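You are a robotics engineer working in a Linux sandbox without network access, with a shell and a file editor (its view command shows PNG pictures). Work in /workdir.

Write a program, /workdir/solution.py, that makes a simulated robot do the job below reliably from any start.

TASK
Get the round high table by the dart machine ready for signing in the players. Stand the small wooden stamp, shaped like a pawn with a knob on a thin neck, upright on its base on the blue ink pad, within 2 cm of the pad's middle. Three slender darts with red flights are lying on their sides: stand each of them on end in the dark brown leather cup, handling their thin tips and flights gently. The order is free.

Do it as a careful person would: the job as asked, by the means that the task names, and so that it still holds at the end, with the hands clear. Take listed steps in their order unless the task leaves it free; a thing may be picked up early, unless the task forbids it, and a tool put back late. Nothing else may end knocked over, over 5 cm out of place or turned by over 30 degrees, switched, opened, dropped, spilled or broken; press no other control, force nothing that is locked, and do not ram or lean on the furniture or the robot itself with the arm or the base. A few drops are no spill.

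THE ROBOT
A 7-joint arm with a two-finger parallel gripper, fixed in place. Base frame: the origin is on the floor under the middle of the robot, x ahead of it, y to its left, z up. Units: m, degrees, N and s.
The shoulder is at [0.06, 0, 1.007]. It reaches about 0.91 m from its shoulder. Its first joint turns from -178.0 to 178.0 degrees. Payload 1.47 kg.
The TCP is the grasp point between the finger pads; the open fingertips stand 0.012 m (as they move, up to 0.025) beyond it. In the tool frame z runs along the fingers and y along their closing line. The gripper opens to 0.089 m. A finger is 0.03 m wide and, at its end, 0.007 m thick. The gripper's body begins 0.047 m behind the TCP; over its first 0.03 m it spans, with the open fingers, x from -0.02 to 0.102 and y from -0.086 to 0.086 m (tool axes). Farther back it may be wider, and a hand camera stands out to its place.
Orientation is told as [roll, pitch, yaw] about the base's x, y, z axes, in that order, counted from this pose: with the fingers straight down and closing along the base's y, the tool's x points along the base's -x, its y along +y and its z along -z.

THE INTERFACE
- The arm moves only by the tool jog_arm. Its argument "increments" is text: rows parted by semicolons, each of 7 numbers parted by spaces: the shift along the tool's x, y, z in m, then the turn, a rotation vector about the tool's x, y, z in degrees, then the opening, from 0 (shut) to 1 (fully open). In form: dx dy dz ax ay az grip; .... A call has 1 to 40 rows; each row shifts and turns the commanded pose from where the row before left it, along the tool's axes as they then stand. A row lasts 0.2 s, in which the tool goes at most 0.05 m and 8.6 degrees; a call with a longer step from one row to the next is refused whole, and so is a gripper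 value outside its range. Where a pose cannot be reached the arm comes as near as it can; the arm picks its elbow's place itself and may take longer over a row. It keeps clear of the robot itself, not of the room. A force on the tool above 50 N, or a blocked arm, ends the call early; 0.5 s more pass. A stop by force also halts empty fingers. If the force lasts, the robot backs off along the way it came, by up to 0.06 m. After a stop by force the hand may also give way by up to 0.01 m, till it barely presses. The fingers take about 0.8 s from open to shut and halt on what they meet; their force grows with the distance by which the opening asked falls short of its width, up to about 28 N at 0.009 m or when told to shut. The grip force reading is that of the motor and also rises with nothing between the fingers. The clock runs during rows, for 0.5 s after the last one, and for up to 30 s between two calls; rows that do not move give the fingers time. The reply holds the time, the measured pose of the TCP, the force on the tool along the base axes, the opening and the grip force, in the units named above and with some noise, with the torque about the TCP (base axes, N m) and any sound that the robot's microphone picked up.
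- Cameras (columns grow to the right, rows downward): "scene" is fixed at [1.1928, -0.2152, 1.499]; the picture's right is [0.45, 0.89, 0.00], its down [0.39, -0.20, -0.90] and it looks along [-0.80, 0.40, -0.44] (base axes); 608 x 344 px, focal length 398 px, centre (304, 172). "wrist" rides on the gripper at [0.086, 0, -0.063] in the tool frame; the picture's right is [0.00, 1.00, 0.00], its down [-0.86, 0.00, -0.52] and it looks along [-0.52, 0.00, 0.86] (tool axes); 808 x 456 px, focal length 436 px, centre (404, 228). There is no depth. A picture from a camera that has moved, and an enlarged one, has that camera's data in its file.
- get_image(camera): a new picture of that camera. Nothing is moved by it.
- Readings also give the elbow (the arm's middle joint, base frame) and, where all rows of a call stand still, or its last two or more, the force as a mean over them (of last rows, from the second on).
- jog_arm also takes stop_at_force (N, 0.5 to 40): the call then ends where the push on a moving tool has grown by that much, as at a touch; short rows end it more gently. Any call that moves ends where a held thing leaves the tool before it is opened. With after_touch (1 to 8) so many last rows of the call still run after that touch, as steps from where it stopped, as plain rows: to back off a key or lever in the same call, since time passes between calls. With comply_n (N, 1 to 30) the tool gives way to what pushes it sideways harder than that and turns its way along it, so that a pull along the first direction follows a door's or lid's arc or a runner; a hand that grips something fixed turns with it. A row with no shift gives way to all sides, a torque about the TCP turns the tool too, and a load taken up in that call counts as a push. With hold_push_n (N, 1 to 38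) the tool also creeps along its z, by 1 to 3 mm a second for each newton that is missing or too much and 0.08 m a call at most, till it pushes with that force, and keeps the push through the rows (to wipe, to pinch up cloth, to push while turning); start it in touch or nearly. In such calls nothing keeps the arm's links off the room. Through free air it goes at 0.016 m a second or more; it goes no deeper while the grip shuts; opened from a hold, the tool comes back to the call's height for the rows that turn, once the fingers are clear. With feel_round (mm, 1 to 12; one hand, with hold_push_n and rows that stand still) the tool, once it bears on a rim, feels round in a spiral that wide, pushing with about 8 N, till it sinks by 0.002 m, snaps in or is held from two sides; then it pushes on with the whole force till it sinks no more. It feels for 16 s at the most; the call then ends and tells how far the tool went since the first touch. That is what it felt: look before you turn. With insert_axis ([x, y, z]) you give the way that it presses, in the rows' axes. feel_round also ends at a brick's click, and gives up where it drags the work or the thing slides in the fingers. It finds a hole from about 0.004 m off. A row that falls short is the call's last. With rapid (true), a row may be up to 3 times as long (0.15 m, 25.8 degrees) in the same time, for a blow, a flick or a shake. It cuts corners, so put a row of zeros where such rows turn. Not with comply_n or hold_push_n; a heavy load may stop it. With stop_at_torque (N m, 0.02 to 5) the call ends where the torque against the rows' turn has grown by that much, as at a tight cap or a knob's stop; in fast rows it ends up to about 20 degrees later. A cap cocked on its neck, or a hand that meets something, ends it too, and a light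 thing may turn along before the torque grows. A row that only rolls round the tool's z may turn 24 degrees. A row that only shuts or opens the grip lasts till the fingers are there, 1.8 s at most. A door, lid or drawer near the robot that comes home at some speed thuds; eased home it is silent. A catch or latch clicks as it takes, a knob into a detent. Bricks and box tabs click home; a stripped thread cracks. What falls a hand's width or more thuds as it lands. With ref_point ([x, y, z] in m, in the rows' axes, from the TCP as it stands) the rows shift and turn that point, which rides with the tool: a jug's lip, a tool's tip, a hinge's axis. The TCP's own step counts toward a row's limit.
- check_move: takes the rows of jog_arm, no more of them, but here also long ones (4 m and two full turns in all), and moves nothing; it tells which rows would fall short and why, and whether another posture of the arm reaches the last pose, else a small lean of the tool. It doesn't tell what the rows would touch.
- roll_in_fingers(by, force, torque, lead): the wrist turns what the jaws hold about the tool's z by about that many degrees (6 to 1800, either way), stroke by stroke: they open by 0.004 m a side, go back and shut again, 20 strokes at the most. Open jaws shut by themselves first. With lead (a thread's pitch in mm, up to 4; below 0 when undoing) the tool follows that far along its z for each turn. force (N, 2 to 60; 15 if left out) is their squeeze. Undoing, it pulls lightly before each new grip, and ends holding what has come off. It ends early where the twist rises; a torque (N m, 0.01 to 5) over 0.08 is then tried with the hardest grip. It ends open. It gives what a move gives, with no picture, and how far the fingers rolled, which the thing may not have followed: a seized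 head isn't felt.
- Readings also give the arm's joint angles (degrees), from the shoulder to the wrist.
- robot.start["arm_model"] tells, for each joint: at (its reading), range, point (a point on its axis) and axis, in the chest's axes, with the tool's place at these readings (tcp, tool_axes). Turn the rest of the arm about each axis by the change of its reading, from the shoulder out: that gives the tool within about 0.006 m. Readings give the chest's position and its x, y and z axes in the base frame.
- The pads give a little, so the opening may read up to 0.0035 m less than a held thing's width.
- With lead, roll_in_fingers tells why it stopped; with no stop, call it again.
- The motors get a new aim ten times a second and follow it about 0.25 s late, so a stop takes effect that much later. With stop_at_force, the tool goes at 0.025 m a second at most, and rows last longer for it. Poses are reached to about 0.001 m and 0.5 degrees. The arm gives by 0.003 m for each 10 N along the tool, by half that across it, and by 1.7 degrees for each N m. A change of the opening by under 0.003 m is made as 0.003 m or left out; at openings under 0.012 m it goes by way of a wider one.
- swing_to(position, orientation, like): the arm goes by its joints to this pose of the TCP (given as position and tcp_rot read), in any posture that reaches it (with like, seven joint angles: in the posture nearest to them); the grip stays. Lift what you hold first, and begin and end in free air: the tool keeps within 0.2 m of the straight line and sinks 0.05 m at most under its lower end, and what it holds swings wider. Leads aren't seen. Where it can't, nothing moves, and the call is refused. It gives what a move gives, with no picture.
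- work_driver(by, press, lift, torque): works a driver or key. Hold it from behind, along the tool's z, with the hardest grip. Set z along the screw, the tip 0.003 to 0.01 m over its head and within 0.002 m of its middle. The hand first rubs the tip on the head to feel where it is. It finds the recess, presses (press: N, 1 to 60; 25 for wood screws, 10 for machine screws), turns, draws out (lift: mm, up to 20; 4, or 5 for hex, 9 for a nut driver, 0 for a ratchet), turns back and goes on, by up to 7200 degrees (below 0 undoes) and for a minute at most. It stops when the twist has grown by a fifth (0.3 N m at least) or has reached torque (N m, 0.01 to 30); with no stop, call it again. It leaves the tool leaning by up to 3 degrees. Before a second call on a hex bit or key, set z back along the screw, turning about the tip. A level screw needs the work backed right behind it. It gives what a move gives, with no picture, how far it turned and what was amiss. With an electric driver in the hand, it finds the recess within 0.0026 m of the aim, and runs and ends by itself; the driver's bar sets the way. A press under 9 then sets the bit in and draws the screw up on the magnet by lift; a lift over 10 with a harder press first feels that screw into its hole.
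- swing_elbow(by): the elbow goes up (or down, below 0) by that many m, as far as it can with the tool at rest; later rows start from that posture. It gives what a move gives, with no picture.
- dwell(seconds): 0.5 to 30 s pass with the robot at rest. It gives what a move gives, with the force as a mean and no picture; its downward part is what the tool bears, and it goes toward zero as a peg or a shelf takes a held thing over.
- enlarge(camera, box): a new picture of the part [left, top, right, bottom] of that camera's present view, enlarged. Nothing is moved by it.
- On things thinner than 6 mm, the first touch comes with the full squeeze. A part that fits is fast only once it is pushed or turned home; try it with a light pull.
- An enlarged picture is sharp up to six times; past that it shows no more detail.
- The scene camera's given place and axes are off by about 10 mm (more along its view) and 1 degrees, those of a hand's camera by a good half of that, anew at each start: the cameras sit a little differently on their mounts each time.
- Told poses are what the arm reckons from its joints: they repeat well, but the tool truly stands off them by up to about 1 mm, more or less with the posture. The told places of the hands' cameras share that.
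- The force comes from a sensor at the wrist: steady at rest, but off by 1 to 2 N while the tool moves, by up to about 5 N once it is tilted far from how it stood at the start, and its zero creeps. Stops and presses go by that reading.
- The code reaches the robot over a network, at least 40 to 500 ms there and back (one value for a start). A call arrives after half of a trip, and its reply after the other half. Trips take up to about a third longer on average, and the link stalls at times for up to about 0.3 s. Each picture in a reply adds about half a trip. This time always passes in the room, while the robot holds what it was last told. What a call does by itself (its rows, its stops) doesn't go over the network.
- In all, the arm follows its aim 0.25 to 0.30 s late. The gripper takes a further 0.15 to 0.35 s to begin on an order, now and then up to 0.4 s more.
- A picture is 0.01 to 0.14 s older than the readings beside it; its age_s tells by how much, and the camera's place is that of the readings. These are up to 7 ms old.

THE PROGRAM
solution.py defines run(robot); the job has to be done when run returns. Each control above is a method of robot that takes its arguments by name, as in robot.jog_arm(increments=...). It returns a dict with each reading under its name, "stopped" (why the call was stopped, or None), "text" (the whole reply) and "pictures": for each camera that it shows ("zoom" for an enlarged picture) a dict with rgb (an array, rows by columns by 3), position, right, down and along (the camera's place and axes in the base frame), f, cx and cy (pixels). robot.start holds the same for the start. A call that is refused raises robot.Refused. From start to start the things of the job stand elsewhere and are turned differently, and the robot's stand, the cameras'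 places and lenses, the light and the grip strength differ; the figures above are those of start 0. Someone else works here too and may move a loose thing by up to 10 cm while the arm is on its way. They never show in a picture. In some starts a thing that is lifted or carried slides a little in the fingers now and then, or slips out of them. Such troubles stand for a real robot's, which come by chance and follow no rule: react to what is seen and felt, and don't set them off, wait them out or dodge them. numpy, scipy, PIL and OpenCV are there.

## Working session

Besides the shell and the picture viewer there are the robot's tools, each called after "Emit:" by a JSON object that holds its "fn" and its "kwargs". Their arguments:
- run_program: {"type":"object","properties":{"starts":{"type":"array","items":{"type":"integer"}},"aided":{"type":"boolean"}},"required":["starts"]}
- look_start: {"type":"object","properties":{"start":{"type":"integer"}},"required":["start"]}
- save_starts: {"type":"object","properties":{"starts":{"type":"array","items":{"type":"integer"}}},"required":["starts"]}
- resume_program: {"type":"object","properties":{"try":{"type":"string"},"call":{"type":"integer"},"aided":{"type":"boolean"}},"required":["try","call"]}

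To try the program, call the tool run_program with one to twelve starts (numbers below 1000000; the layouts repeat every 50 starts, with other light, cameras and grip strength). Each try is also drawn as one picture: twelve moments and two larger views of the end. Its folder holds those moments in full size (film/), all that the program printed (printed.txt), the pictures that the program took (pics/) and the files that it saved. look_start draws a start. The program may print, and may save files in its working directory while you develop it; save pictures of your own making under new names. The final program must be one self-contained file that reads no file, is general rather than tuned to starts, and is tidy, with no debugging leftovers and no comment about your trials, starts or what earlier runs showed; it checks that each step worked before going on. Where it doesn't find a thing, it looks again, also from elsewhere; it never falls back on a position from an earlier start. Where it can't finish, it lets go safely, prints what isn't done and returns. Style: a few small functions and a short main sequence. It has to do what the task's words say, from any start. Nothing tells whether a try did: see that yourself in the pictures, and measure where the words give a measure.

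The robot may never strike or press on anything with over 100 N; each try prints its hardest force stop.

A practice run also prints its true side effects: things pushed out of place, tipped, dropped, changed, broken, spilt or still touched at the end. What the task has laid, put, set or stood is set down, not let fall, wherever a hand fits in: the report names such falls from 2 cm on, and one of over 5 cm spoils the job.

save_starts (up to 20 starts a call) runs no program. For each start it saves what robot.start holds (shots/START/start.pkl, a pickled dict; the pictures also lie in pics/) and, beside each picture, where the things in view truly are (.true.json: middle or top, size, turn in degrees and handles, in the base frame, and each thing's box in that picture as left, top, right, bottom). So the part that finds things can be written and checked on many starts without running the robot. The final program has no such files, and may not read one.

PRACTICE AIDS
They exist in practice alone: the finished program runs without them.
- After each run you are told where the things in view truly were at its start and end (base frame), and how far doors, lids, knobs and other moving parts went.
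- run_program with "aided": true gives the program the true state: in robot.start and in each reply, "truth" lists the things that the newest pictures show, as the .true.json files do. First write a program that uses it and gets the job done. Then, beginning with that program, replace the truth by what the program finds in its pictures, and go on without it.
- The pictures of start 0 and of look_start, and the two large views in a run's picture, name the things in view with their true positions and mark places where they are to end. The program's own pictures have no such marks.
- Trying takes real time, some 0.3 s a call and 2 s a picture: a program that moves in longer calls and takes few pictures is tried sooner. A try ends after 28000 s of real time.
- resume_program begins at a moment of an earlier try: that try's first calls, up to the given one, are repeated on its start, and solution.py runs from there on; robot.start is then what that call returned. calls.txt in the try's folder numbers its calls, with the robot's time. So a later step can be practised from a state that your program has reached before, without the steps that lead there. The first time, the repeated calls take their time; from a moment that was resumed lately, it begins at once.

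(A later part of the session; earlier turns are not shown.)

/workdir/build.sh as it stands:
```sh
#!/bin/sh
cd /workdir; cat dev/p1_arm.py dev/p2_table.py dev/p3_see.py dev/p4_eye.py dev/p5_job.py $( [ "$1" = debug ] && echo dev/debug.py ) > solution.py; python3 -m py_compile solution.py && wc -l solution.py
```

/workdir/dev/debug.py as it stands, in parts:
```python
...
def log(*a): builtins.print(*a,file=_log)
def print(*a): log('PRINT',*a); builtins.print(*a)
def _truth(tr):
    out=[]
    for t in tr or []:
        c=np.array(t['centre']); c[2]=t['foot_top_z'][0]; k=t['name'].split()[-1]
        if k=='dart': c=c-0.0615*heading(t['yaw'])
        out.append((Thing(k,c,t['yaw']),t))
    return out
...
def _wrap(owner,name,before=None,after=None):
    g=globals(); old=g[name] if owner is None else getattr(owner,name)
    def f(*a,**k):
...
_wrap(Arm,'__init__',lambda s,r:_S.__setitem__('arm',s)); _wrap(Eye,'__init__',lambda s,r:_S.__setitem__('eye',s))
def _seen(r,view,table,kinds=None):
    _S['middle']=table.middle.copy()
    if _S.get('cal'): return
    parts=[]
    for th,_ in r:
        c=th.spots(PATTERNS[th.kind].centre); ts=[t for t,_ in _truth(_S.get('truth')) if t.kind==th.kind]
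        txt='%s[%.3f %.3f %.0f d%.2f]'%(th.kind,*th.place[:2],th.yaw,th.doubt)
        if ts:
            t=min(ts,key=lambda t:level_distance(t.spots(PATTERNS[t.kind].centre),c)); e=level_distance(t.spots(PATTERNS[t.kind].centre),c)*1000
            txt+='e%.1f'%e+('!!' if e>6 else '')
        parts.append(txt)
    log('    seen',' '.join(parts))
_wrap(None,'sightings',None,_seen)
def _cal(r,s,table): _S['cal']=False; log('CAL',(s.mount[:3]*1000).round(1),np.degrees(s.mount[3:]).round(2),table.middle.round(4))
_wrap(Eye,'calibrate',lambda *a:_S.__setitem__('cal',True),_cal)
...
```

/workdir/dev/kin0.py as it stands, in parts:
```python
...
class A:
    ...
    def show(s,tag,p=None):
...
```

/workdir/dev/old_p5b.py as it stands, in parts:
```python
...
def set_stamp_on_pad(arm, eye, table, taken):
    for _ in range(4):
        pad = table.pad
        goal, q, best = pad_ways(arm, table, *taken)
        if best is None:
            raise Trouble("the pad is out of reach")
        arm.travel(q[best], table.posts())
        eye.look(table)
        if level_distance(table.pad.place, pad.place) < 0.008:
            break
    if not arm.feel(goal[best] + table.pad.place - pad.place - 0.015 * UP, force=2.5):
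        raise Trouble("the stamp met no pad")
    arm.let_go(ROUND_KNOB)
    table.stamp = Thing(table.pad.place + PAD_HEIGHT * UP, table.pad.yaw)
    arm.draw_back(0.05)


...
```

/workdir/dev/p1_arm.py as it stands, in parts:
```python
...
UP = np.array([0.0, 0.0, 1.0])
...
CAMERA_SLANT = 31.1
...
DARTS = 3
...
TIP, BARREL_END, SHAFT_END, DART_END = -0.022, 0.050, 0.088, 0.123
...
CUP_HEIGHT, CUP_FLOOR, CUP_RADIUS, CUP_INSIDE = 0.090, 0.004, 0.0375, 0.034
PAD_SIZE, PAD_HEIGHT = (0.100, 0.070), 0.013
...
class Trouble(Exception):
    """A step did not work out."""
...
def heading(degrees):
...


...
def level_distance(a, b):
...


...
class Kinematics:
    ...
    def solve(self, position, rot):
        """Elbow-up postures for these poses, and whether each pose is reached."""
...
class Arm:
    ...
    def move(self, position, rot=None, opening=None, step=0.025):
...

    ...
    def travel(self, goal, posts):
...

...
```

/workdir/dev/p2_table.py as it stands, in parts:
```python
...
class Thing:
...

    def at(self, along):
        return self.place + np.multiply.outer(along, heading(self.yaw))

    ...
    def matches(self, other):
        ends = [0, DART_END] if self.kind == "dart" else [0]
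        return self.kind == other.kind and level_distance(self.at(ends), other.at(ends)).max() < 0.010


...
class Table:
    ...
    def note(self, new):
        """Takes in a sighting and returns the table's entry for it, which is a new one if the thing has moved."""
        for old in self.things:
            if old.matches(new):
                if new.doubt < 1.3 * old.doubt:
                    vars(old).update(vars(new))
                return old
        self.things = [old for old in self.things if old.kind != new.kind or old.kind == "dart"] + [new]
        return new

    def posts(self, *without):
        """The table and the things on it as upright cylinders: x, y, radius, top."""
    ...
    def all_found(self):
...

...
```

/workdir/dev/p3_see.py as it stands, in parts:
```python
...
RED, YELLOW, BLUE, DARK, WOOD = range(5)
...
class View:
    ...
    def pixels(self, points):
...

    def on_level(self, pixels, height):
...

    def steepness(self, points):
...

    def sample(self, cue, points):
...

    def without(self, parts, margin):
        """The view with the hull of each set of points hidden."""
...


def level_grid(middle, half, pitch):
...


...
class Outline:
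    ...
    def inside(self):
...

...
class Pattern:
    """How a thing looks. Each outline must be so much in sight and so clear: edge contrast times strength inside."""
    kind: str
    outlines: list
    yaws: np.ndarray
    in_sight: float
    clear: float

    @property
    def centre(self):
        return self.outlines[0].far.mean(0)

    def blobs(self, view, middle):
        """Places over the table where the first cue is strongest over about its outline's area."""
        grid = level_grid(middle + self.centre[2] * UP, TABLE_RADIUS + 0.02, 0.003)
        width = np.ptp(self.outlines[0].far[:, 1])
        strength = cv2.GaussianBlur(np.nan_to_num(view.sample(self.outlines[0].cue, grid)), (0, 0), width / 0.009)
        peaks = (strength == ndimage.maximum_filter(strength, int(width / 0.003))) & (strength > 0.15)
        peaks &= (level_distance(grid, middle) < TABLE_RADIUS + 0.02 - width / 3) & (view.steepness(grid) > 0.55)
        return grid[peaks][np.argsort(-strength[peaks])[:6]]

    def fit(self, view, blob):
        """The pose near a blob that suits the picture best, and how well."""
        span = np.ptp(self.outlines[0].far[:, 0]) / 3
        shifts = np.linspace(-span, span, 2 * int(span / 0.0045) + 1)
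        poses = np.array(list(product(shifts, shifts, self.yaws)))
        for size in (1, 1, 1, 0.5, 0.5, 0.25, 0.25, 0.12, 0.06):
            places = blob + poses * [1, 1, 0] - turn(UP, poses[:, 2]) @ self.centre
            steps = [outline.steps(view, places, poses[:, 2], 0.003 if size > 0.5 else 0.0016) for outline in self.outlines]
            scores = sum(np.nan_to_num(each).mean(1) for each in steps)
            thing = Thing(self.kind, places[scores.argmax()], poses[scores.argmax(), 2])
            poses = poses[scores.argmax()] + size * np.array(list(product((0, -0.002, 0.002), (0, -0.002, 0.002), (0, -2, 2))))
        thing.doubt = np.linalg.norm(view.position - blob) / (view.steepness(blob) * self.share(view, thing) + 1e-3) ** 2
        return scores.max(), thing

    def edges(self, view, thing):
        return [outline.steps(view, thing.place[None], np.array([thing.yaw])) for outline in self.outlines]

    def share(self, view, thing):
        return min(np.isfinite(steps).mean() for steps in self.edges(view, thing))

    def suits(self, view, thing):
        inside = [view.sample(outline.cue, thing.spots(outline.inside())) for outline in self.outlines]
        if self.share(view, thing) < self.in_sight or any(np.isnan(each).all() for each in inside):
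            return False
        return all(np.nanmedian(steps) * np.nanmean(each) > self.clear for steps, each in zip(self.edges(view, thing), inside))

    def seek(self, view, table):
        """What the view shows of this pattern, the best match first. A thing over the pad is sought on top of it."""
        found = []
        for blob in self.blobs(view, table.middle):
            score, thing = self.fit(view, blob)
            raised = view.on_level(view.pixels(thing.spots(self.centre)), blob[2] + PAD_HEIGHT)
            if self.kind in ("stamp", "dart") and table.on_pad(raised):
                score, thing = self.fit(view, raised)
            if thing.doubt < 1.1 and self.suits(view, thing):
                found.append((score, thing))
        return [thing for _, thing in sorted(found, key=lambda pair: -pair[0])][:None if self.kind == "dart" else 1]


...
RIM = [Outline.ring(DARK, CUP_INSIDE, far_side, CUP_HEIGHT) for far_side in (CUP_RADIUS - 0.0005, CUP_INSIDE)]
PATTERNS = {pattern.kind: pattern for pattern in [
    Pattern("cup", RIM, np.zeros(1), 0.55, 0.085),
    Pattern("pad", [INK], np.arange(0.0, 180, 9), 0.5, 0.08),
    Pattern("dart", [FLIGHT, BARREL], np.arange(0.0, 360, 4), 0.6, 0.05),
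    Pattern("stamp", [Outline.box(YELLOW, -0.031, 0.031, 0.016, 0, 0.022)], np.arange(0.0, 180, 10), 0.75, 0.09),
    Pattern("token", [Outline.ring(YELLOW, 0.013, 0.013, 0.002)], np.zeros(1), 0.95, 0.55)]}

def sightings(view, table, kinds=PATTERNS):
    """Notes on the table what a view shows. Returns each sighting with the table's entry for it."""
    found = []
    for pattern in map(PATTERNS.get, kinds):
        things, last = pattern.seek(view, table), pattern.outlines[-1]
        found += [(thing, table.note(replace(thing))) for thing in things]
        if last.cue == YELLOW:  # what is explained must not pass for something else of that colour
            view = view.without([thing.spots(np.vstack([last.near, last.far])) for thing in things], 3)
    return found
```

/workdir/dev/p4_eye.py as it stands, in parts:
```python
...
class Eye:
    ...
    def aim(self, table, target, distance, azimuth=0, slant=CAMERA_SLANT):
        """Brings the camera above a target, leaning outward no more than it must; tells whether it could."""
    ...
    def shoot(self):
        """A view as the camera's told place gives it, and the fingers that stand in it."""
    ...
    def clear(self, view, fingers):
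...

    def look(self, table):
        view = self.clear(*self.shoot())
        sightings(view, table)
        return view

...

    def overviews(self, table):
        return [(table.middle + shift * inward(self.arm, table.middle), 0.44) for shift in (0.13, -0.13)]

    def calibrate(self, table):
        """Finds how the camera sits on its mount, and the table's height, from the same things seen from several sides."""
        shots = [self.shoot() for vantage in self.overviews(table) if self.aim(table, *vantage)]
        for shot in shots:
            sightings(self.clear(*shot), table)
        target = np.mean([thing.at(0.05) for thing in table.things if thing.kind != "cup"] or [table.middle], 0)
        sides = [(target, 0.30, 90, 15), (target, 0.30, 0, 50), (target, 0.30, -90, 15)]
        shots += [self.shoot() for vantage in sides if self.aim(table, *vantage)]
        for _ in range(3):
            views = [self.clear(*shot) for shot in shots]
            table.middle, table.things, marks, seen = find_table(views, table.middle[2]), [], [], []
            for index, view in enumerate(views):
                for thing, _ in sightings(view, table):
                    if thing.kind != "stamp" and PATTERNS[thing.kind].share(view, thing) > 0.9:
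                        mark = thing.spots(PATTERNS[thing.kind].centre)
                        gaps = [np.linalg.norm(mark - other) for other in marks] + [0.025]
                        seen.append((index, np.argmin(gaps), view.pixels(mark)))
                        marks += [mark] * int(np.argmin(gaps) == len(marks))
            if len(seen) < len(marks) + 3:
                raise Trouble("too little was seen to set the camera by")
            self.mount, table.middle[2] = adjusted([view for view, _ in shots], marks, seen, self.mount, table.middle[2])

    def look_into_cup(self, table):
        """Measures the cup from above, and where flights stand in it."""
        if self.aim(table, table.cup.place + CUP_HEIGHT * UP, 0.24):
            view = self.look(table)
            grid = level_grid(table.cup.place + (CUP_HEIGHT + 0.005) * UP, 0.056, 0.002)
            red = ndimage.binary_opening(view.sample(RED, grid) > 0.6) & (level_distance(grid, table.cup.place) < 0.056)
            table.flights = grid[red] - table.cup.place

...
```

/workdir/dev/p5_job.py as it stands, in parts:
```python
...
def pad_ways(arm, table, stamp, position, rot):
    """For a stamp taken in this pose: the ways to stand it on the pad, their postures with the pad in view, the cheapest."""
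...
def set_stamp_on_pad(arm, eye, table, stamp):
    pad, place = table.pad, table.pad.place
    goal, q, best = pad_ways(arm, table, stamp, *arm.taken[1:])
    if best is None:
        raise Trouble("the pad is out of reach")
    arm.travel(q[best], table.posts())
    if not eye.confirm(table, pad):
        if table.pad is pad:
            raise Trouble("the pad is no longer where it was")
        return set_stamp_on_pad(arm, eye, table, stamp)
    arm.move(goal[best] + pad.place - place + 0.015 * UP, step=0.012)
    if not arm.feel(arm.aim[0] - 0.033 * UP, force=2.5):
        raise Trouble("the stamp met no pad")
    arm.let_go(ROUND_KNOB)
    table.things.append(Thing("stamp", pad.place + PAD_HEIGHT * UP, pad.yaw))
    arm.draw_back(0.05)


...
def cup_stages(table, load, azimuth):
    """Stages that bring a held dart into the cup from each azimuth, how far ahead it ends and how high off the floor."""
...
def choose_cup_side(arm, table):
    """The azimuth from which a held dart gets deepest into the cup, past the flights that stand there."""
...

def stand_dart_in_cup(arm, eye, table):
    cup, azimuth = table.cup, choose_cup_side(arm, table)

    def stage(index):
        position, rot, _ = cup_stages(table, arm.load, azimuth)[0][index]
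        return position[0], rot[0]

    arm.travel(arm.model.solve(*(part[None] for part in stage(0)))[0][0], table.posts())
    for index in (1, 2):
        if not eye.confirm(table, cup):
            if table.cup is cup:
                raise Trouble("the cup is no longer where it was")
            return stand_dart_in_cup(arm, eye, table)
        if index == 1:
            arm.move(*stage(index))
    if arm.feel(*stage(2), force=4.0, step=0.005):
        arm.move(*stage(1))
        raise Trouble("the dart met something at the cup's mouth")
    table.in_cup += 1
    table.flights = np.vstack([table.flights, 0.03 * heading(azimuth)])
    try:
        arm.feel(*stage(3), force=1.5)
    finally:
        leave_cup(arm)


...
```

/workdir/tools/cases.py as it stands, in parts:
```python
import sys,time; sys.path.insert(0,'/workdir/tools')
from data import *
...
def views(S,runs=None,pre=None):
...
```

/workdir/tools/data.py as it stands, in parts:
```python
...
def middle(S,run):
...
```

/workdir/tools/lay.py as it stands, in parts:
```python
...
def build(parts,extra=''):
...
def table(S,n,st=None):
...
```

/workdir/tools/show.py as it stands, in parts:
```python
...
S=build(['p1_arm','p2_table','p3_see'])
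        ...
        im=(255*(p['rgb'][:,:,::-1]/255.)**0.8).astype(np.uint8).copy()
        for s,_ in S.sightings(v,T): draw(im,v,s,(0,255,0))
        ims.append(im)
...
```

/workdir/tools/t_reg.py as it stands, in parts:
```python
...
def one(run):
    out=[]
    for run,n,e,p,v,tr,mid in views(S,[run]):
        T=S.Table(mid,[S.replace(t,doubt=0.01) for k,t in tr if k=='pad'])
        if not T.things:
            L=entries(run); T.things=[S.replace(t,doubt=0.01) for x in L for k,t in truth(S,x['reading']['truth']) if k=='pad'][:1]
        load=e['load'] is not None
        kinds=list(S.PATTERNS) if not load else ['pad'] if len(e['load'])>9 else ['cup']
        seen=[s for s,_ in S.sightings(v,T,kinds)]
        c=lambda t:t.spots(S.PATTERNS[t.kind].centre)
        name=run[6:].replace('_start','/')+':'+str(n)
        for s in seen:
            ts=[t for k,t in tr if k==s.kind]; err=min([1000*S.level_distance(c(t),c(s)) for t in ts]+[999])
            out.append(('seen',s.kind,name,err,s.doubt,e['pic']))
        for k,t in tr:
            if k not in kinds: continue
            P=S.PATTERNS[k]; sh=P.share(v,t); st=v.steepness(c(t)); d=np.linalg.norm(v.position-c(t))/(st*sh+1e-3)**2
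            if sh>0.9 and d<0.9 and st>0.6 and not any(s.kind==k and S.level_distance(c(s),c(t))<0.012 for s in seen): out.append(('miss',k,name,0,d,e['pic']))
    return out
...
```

```bash
cd /workdir && cp -r dev dev_009 && python3 - <<'E'
import re
def sub(path,old,new):
    s=open(path).read(); assert s.count(old)==1,(path,old,s.count(old)); open(path,'w').write(s.replace(old,new))
T='dev/p2_table.py'; V='dev/p3_see.py'; Y='dev/p4_eye.py'; J='dev/p5_job.py'
sub(T,'''        ends = [0, DART_END] if self.kind == "dart" else [0]
        return self.kind == other.kind and level_distance(self.at(ends), other.at(ends)).max() < 0.010
''','''        ends, most = ([0, DART_END], 0.010) if self.kind == "dart" else ([0], 0.014)
        return self.kind == other.kind and level_distance(self.at(ends), other.at(ends)).max() < most
''')
sub(T,'''        """Takes in a sighting and returns the table's entry for it, which is a new one if the thing has moved."""
        for old in self.things:
            if old.matches(new):
                if new.doubt < 1.3 * old.doubt:
                    vars(old).update(vars(new))
                return old
        self.things = [old for old in self.things if old.kind != new.kind or old.kind == "dart"] + [new]
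        return new
''','''        """Takes in a sighting, unless there is a surer one of the same thing."""
        old = next((old for old in self.things if old.matches(new) or old.kind == new.kind != "dart"), None)
        if old is None:
            self.things.append(replace(new))
        elif new.doubt < old.doubt:
            vars(old).update(vars(new))
''')
sub(V,'''TABLE_RADIUS + 0.02 - width / 3)''','''TABLE_RADIUS + 0.02 - width / 1.6)''')
sub(V,'''(view.steepness(blob) * self.share(view, thing) + 1e-3) ** 2''','''(view.steepness(blob) ** 2 * self.share(view, thing) + 1e-3)''')
sub(V,'''key=lambda pair: -pair[0])][:None if self.kind == "dart" else 1]''','''key=lambda pair: -pair[0])]''')
sub(V,'''Pattern("cup", RIM, np.zeros(1), 0.55, 0.085)''','''Pattern("cup", RIM, np.zeros(1), 0.45, 0.09)''')
sub(V,'''def sightings(view, table, kinds=PATTERNS):
    """Notes on the table what a view shows. Returns each sighting with the table's entry for it."""
    found = []
    for pattern in map(PATTERNS.get, kinds):
        things, last = pattern.seek(view, table), pattern.outlines[-1]
        found += [(thing, table.note(replace(thing))) for thing in things]
''','''def sightings(view, table):
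    """What a view shows; it is noted on the table as well."""
    found = []
    for kind, pattern in PATTERNS.items():
        things, last = pattern.seek(view, table)[:DARTS if kind == "dart" else 1], pattern.outlines[-1]
        found += things
        for thing in things:
            table.note(thing)
''')
s=open(Y).read()
a=s.index('    def look(self, table):'); b=s.index('    def overviews')
s=s[:a]+'''    def view(self):
        return self.clear(*self.shoot())

    def confirm(self, table, thing):
        """Measures a thing anew; tells whether it is in its place, as far as the camera can see."""
        view, pattern = self.view(), PATTERNS[thing.kind]
        again = next(filter(thing.matches, pattern.seek(view, table)), None)
        if again:
            table.note(again)
        return bool(again) or pattern.share(view, thing) < pattern.in_sight + 0.15

    def find_again(self, table, thing):
        """Looks from above for the pad or the cup, when it has been moved."""
        for distance in (0.40, 0.26):
            found = self.aim(table, thing.top, distance) and PATTERNS[thing.kind].seek(self.view(), table)
            if not found:
                raise Trouble(f"the {thing.kind} is no longer where it was")
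            vars(thing).update(vars(found[0]))

'''+s[b:]
a=s.index('    def look_into_cup')
s=s[:a]+'''    def inspect(self, table, fresh, thing):
        """Measures a newly seen thing from close above, or forgets it if it isn't there. Notes the flights in the cup."""
        if self.aim(table, thing.top, 0.25):
            view, thing.doubt = self.view(), np.inf
            sightings(view, fresh)
            if thing.doubt == np.inf:
                fresh.things.remove(thing)
            elif thing.kind == "cup":
                grid = level_grid(thing.top + 0.005 * UP, 0.056, 0.002)
                red = ndimage.binary_opening(view.sample(RED, grid) > 0.6) & (level_distance(grid, thing.place) < 0.056)
                table.flights = grid[red] - thing.place

    def survey(self, table):
        """Looks the table over afresh, and from nearer and other sides for as long as something is missing."""
        fresh, inspected = Table(table.middle, in_cup=table.in_cup), [None]
        for vantage in self.overviews(table):
            if self.aim(table, *vantage):
                sightings(self.view(), fresh)
        spots = [old.top for old in table.things if old.kind != "token" and not any(map(old.matches, fresh.things))]
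        spots += list(table.middle + 0.17 * heading(np.arange(0.0, 360, 60)))
        for slant, spot in product((CAMERA_SLANT, 55), spots):
            for thing in (thing for thing in (fresh.stamp, fresh.cup) if thing not in inspected):
                self.inspect(table, fresh, thing)
                inspected.append(thing)
            if fresh.all_found():
                break
            if self.aim(table, spot, 0.30, 0, slant):
                sightings(self.view(), fresh)
        table.things, table.in_cup = fresh.things, min(table.in_cup, DARTS - len(fresh.darts))
'''
s=s.replace('for thing, _ in sightings(view, table):','for thing in sightings(view, table):')
open(Y,'w').write(s)
sub(T,'''    def at(self, along):''','''    @property
    def top(self):
        """The middle of the face by which it is known."""
        return self.spots({"cup": (0, 0, CUP_HEIGHT), "dart": (DART_END / 2, 0, 0)}.get(self.kind, (0, 0, PAD_HEIGHT)))

    def at(self, along):''')
sub(J,'''    pad, place = table.pad, table.pad.place
    goal, q, best = pad_ways(arm, table, stamp, *arm.taken[1:])
    if best is None:
        raise Trouble("the pad is out of reach")
    arm.travel(q[best], table.posts())
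    if not eye.confirm(table, pad):
        if table.pad is pad:
            raise Trouble("the pad is no longer where it was")
        return set_stamp_on_pad(arm, eye, table, stamp)
''','''    pad = table.pad
    for _ in range(3):
        place, (goal, q, best) = pad.place, pad_ways(arm, table, stamp, *arm.taken[1:])
        if best is None:
            raise Trouble("the pad is out of reach")
        arm.travel(q[best], table.posts())
        if eye.confirm(table, pad):
            break
        eye.find_again(table, pad)
    else:
        raise Trouble("the pad does not stay in one place")
''')
sub(J,'''def stand_dart_in_cup(arm, eye, table):
    cup, azimuth = table.cup, choose_cup_side(arm, table)

    def stage(index):
        position, rot, _ = cup_stages(table, arm.load, azimuth)[0][index]
        return position[0], rot[0]

    arm.travel(arm.model.solve(*(part[None] for part in stage(0)))[0][0], table.posts())
    for index in (1, 2):
        if not eye.confirm(table, cup):
            if table.cup is cup:
                raise Trouble("the cup is no longer where it was")
            return stand_dart_in_cup(arm, eye, table)
        if index == 1:
            arm.move(*stage(index))
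''','''def stand_dart_in_cup(arm, eye, table):
    def stage(index):
        position, rot, _ = cup_stages(table, arm.load, azimuth)[0][index]
        return position[0], rot[0]

    for _ in range(3):
        azimuth = choose_cup_side(arm, table)
        arm.travel(arm.model.solve(*(part[None] for part in stage(0)))[0][0], table.posts())
        if eye.confirm(table, table.cup):
            arm.move(*stage(1))
            if eye.confirm(table, table.cup):
                break
        eye.find_again(table, table.cup)
    else:
        raise Trouble("the cup does not stay in one place")
''')
D='dev/debug.py'
s=open(D).read()
a=s.index('def _seen'); b=s.index('def _cal')
s=s[:a]+'''def _seen(r,pat,view,table):
    _S['middle']=table.middle.copy()
    if _S.get('cal') or not r: return
    parts=[]
    for th in r:
        c=th.spots(pat.centre); ts=[t for t,_ in _truth(_S.get('truth')) if t.kind==th.kind]
        txt='%s[%.3f %.3f %.0f d%.2f]'%(th.kind,*th.place[:2],th.yaw,th.doubt)
        if ts:
            t=min(ts,key=lambda t:level_distance(t.spots(pat.centre),c)); e=level_distance(t.spots(pat.centre),c)*1000
            txt+='e%.1f'%e+('!!' if e>6 else '')
        parts.append(txt)
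    log('    seen',' '.join(parts))
_wrap(Pattern,'seek',None,_seen)
_wrap(Eye,'find_again',lambda s,t,th:log('FIND AGAIN',th.kind))
'''+s[b:]
open(D,'w').write(s)
s=open('tools/t_reg.py').read().replace("seen=[s for s,_ in S.sightings(v,T,kinds)]","seen=S.sightings(v,T) if not load else S.PATTERNS[kinds[0]].seek(v,T)[:1]"); open('tools/t_reg.py','w').write(s)
s=open('tools/show.py').read().replace("for s,_ in S.sightings","for s in S.sightings"); open('tools/show.py','w').write(s)
E
./build.sh debug; python3 tools/t_reg.py
```

```text
1127 solution.py
cup 130 [  1.4   3.1 126.5] BAD [('07/0:14', 55, np.float64(0.65)), ('07/10:13', 220, np.float64(0.87)), ('08/2:6', 62, np.float64(0.75)), ('09/2:44', 153, np.float64(0.67))] MISS []
pad 155 [1.3 2.3 4.5] BAD [('07/10:32', 7, np.float64(0.66))] MISS []
dart 363 [1.1 2.6 4. ] BAD [] MISS [('07/10:11', np.float64(0.53)), ('07/32:16', np.float64(0.88))]
stamp 129 [  2.    7.  142.4] BAD [('07/0:1', 283, np.float64(0.48)), ('07/0:38', 8, np.float64(0.59)), ('07/10:23', 7, np.float64(1.06)), ('07/10:26', 190, np.float64(0.28)), ('07/10:32', 7, np.float64(1.06)), ('08/26:2', 20, np.float64(0.3)), ('08/28:0', 14, np.float64(0.51)), ('09/14:41', 12, np.float64(0.46)), ('09/14:45', 7, np.float64(0.77)), ('09/2:11', 8, np.float64(0.48)), ('09/2:21', 10, np.float64(0.45)), ('09/2:25', 8, np.float64(0.55)), ('09/2:26', 7, np.float64(0.58)), ('09/2:28', 9, np.float64(1.02)), ('09/2:37', 6, np.float64(0.35)), ('09/2:44', 7, np.float64(0.55)), ('09/2:54', 8, np.float64(0.55)), ('09/2:69', 7, np.float64(0.55))] MISS [('07/32:23', np.float64(0.57)), ('07/32:28', np.float64(0.52)), ('08/17:3', np.float64(0.57)), ('08/28:0', np.float64(0.54)), ('09/14:41', np.float64(0.46)), ('09/2:32', np.float64(0.54))]
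token 101 [1. 2. 5.] BAD [('08/11:3', 92, np.float64(0.46))] MISS [('07/0:18', np.float64(0.71)), ('07/1:1', np.float64(0.54)), ('07/1:3', np.float64(0.54)), ('07/1:8', np.float64(0.55)), ('07/1:13', np.float64(0.52)), ('08/11:1', np.float64(0.55)), ('08/11:3', np.float64(0.89))]
```

```bash
cd /workdir && cat > /tmp/t.py <<'E'
import sys; sys.path.insert(0,'/workdir/tools')
from cases import *
S=build(['p1_arm','p2_table','p3_see'])
for a in sys.argv[2:]:
  r,n=a.split(':'); r='runs/0'+r.replace('/','_start')
  for run,n,e,p,v,tr,mid in views(S,[r],lambda _,k,e:k==int(n)):
    P=S.PATTERNS[sys.argv[1]]; print(a,[(t.place.round(3),round(t.yaw)) for k,t in tr if k==P.kind],mid)
    for b in P.blobs(v,mid):
        sc,s=P.fit(v,b); print('  ',b.round(3),s.place.round(3),round(s.yaw),'score %.2f doubt %.2f share %.2f'%(sc,s.doubt,P.share(v,s)),[np.nanmedian(x).round(2) for x in P.edges(v,s)],[np.nanmean(v.sample(o.cue,s.spots(o.inside()))).round(2) for o in P.outlines],P.suits(v,s))
E
python3 /tmp/t.py cup 09/2:44 07/0:14 07/10:13 08/2:6; python3 /tmp/t.py dart 07/10:11 07/32:16; python3 tools/show.py 09/2:44 07/0:14 07/10:13 08/2:6
```

```text
09/2:44 [(array([0.398, 0.21 , 0.987]), 9)] [0.584 0.144 0.987]
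   [0.398 0.21  1.077] [0.397 0.212 0.987] -2 score 0.21 doubt 1.00 share 0.40 [np.float64(0.59), np.float64(0.27)] [np.float32(0.97), np.float32(0.99)] False
   [0.314 0.102 1.077] [0.309 0.086 0.987] 2 score 0.19 doubt 0.67 share 0.69 [np.float64(0.15), np.float64(0.15)] [np.float32(0.69), np.float32(0.7)] True
   [0.536 0.249 1.077] [0.524 0.268 0.987] -2 score 0.10 doubt 0.43 share 1.00 [np.float64(0.0), np.float64(0.0)] [np.float32(0.21), np.float32(0.2)] False
07/0:14 [(array([0.506, 0.122, 0.987]), -144)] [0.632 0.2   0.987]
   [0.566 0.098 1.077] [0.56  0.115 0.987] -1 score 0.16 doubt 0.65 share 0.47 [np.float64(0.28), np.float64(0.21)] [np.float32(0.55), np.float32(0.51)] True
07/10:13 [(array([0.585, 0.01 , 0.987]), 123)] [0.648 0.256 0.987]
   [0.621 0.043 1.077] [0.626 0.038 0.987] 2 score 0.12 doubt 0.78 share 0.40 [np.float64(0.17), np.float64(0.17)] [np.float32(0.6), np.float32(0.59)] False
   [0.558 0.214 1.077] [0.532 0.224 0.987] -3 score 0.15 doubt 0.87 share 0.51 [np.float64(0.29), np.float64(0.31)] [np.float32(0.4), np.float32(0.31)] True
08/2:6 [(array([0.398, 0.21 , 0.987]), 9)] [0.584 0.144 0.987]
   [0.476 0.189 1.077] [0.46  0.211 0.987] -6 score 0.16 doubt 0.75 share 0.47 [np.float64(0.29), np.float64(0.29)] [np.float32(0.77), np.float32(0.77)] True
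   [0.608 0.201 1.077] [0.628 0.228 0.987] 0 score 0.09 doubt 0.34 share 0.56 [np.float64(0.12), np.float64(0.12)] [np.float32(0.27), np.float32(0.27)] False
07/10:11 [(array([0.745, 0.078, 0.987]), 178), (array([0.747, 0.133, 0.987]), -140), (array([0.828, 0.15 , 0.987]), -64)] [0.648 0.256 0.987]
   [0.66  0.07  0.992] [0.745 0.135 0.987] 222 score 0.75 doubt 0.55 share 1.00 [np.float64(0.65), np.float64(0.67)] [np.float32(0.97), np.float32(1.0)] True
   [0.57  0.019 0.992] [ 0.533 -0.076  0.987] 68 score 0.07 doubt 0.56 share 1.00 [np.float64(0.03), np.float64(0.01)] [np.float32(0.24), np.float32(0.32)] False
07/32:16 [(array([0.587, 0.062, 0.987]), 57), (array([0.539, 0.005, 0.987]), 160)] [0.672 0.12  0.987]
   [0.438 0.042 0.992] [0.54  0.008 0.987] 162 score 0.76 doubt 0.31 share 1.00 [np.float64(0.62), np.float64(0.55)] [np.float32(1.0), np.float32(0.99)] True
   [0.642 0.147 0.992] [0.589 0.061 0.987] 59 score 0.66 doubt 0.87 share 1.00 [np.float64(0.15), np.float64(0.74)] [np.float32(0.29), np.float32(1.0)] False
```

View /workdir/view/m.png

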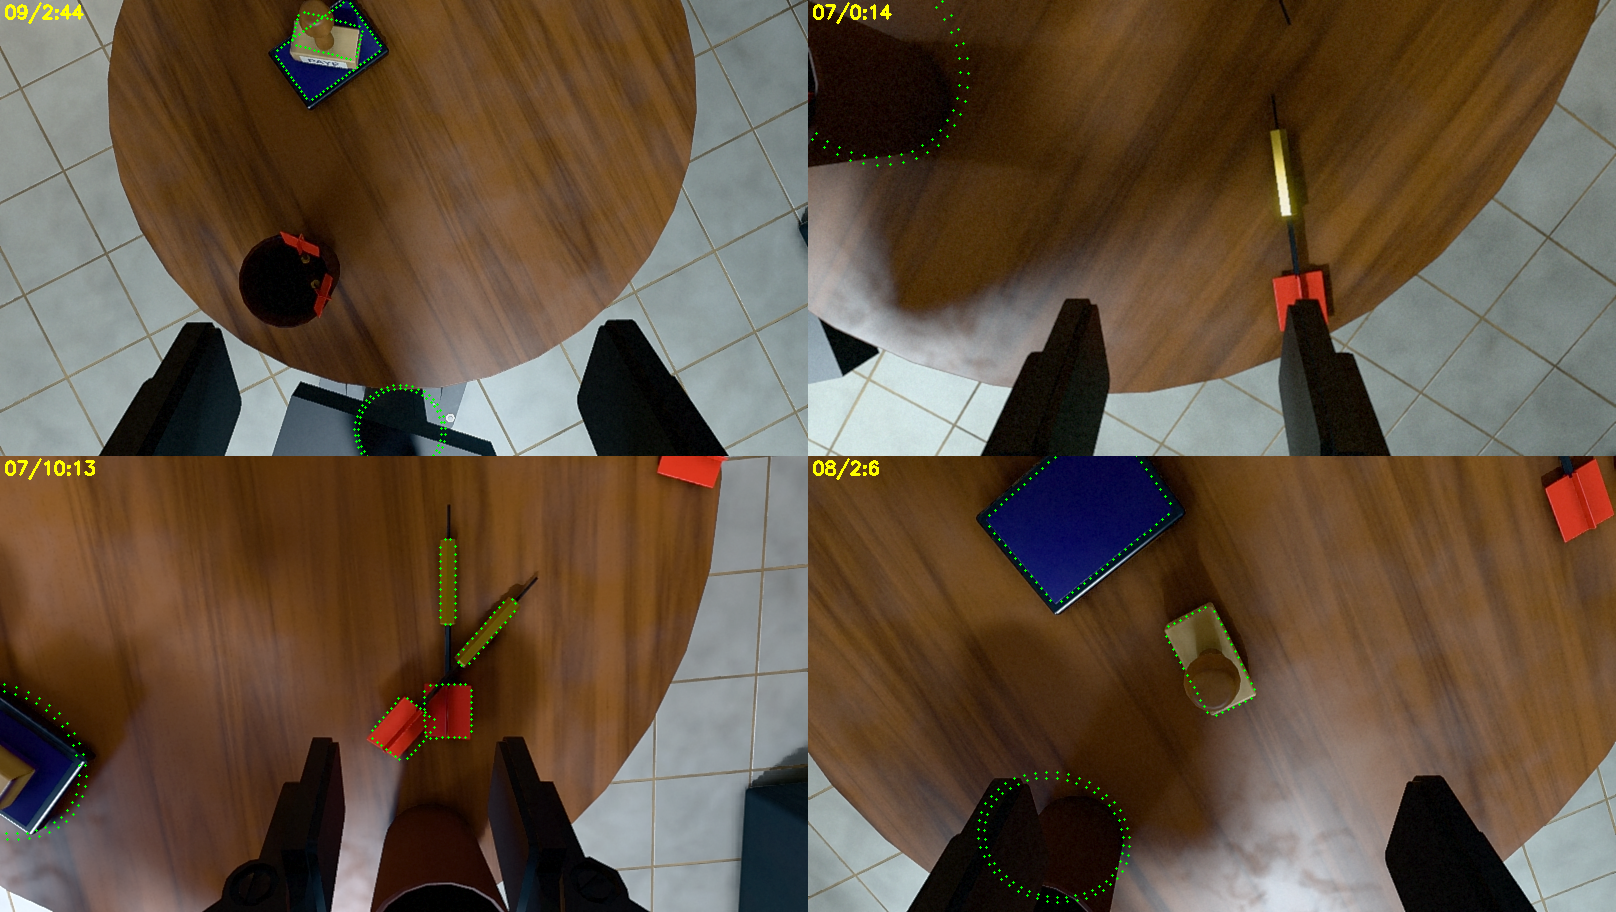

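```bash
cd /workdir && cat > tools/ed.py <<'E'
def sub(path,old,new):
    s=open(path).read(); assert s.count(old)==1,(path,old,s.count(old)); open(path,'w').write(s.replace(old,new))
def between(path,a,b,new):
    s=open(path).read(); i=s.index(a); j=s.index(b,i) if b else len(s); open(path,'w').write(s[:i]+new+s[j:])
A='dev/p1_arm.py'; T='dev/p2_table.py'; V='dev/p3_see.py'; Y='dev/p4_eye.py'; J='dev/p5_job.py'; D='dev/debug.py'
E
python3 - <<'E'
import sys; sys.path.insert(0,'tools')
from ed import *
between(T,'    @property\n    def top','    def at(','''    @property
    def mark(self):
        """The middle of the outline by which it is known."""
        return self.spots(PATTERNS[self.kind].centre)

''')
between(V,'    def edges(self','    def seek','''    def share(self, view, thing):
        return min(np.isfinite(view.sample(WOOD, thing.spots(outline.far))).mean() for outline in self.outlines)

    def suits(self, view, thing):
        for outline in self.outlines:
            steps, inside = outline.steps(view, thing.place[None], np.array([thing.yaw])), view.sample(outline.cue, thing.spots(outline.inside()))
            steps, inside = steps[np.isfinite(steps)], inside[np.isfinite(inside)]
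            if min(len(steps), len(inside)) < 8 or np.median(steps) * inside.mean() < self.clear:
                return False
        return self.share(view, thing) >= self.in_sight

''')
sub(V,'np.zeros(1), 0.45, 0.09)','np.zeros(1), 0.75, 0.09)')
sub(V,'raised = view.on_level(view.pixels(thing.spots(self.centre)),','raised = view.on_level(view.pixels(thing.mark),')
between(V,'def sightings',None,'''def sightings(view, table):
    """What a view shows; it is noted on the table as well."""
    found = []
    for kind in ("cup", "pad", "dart", "dart", "stamp", "token"):  # twice, for darts whose flights touch
        things = PATTERNS[kind].seek(view, table)[:DARTS if kind == "dart" else 1]
        found += things
        for thing in things:
            table.note(thing)
            if kind in ("dart", "stamp"):  # what is explained must not pass for something else of that colour
                view = view.without([thing.spots(np.vstack([each.near, each.far])) for each in PATTERNS[kind].outlines], 2)
    return found
''')
between(Y,'''        again = next(filter''','    def find_again','''        again = pattern.fit(view, thing.mark)[1]
        if again.matches(thing) and pattern.suits(view, again):
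            table.note(again)
            return True
        return pattern.share(view, thing) < pattern.in_sight + 0.1

''')
s=open(Y).read().replace('thing.top','thing.mark').replace('old.top','old.mark'); open(Y,'w').write(s)
between(Y,'''                        mark = thing.spots''','''            if len(seen)''','''                        gaps = [np.linalg.norm(thing.mark - other) for other in marks] + [0.025]
                        seen.append((index, np.argmin(gaps), view.pixels(thing.mark)))
                        marks += [thing.mark] * int(np.argmin(gaps) == len(marks))
''')
between(Y,'    def inspect',None,'''    def inspect(self, table, fresh, thing):
        """Puts what is seen from close above in the place of a first sighting; returns it if it bears that out."""
        if not self.aim(table, thing.mark, 0.25):
            return thing
        fresh.things.remove(thing)
        sightings(view := self.view(), fresh)
        again = fresh.one(thing.kind)
        if again and again.kind == "cup":
            grid = level_grid(again.mark + 0.005 * UP, 0.056, 0.002)
            red = ndimage.binary_opening(view.sample(RED, grid) > 0.6) & (level_distance(grid, again.place) < 0.056)
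            table.flights = grid[red] - again.place
        return again if again and level_distance(again.place, thing.place) < 0.04 else None

    def survey(self, table):
        """Looks the table over afresh, and from nearer and other sides for as long as something is missing."""
        fresh, sure = Table(table.middle, in_cup=table.in_cup), [None]
        for vantage in self.overviews(table):
            if self.aim(table, *vantage):
                sightings(self.view(), fresh)
        spots = [old.mark for old in table.things if old.kind != "token" and not any(map(old.matches, fresh.things))]
        spots += list(table.middle + 0.17 * heading(np.arange(0.0, 360, 60)))
        for slant, spot in product((CAMERA_SLANT, 55), spots):
            for kind in ("stamp", "cup") * 2:
                if fresh.one(kind) not in sure:
                    sure.append(self.inspect(table, fresh, fresh.one(kind)))
            if fresh.all_found():
                break
            if self.aim(table, spot, 0.30, 0, slant):
                sightings(self.view(), fresh)
        table.things, table.in_cup = fresh.things, min(table.in_cup, DARTS - len(fresh.darts))
''')
sub(D,"_wrap(Eye,'find_again'","""def _conf(r,s,t,th):
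    ts=[x for x,_ in _truth(_S.get('truth')) if x.kind==th.kind]
    log('    confirm',th.kind,r,th.place.round(3),round(th.yaw),'d%.2f'%th.doubt,'e%.1f'%(1000*min([level_distance(x.mark,th.mark) for x in ts]+[9])))
_wrap(Eye,'confirm',None,_conf)
_wrap(Eye,'find_again'""")
E
./build.sh debug; time python3 tools/t_reg.py | sed 's/np.float64//g'
```

```text
1131 solution.py
cup 120 [1.4 2.8 3.8] BAD [] MISS [('09/2:65', (0.44))]
pad 158 [1.3 2.3 4.5] BAD [('07/10:32', 7, (0.66))] MISS []
dart 369 [1.2 2.6 4.1] BAD [('09/14:23', 14, (0.29))] MISS [('07/32:16', (0.88))]
stamp 127 [  2.    7.  145.9] BAD [('07/0:1', 281, (0.47)), ('07/0:38', 8, (0.59)), ('07/10:26', 190, (0.28)), ('08/26:2', 20, (0.3)), ('08/28:0', 14, (0.51)), ('09/14:41', 12, (0.46)), ('09/14:45', 7, (0.77)), ('09/2:11', 8, (0.46)), ('09/2:21', 10, (0.45)), ('09/2:25', 8, (0.55)), ('09/2:28', 9, (0.99)), ('09/2:37', 6, (0.35)), ('09/2:44', 7, (0.55)), ('09/2:54', 8, (0.55)), ('09/2:69', 7, (0.55))] MISS [('07/32:23', (0.57)), ('07/32:28', (0.52)), ('08/17:3', (0.57)), ('08/28:0', (0.54)), ('09/14:41', (0.46)), ('09/2:32', (0.54))]
token 109 [1.  2.  3.7] BAD [] MISS [('08/11:1', (0.55))]
real	0m59.040s
user	1m52.937s
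sys	0m2.915s
```

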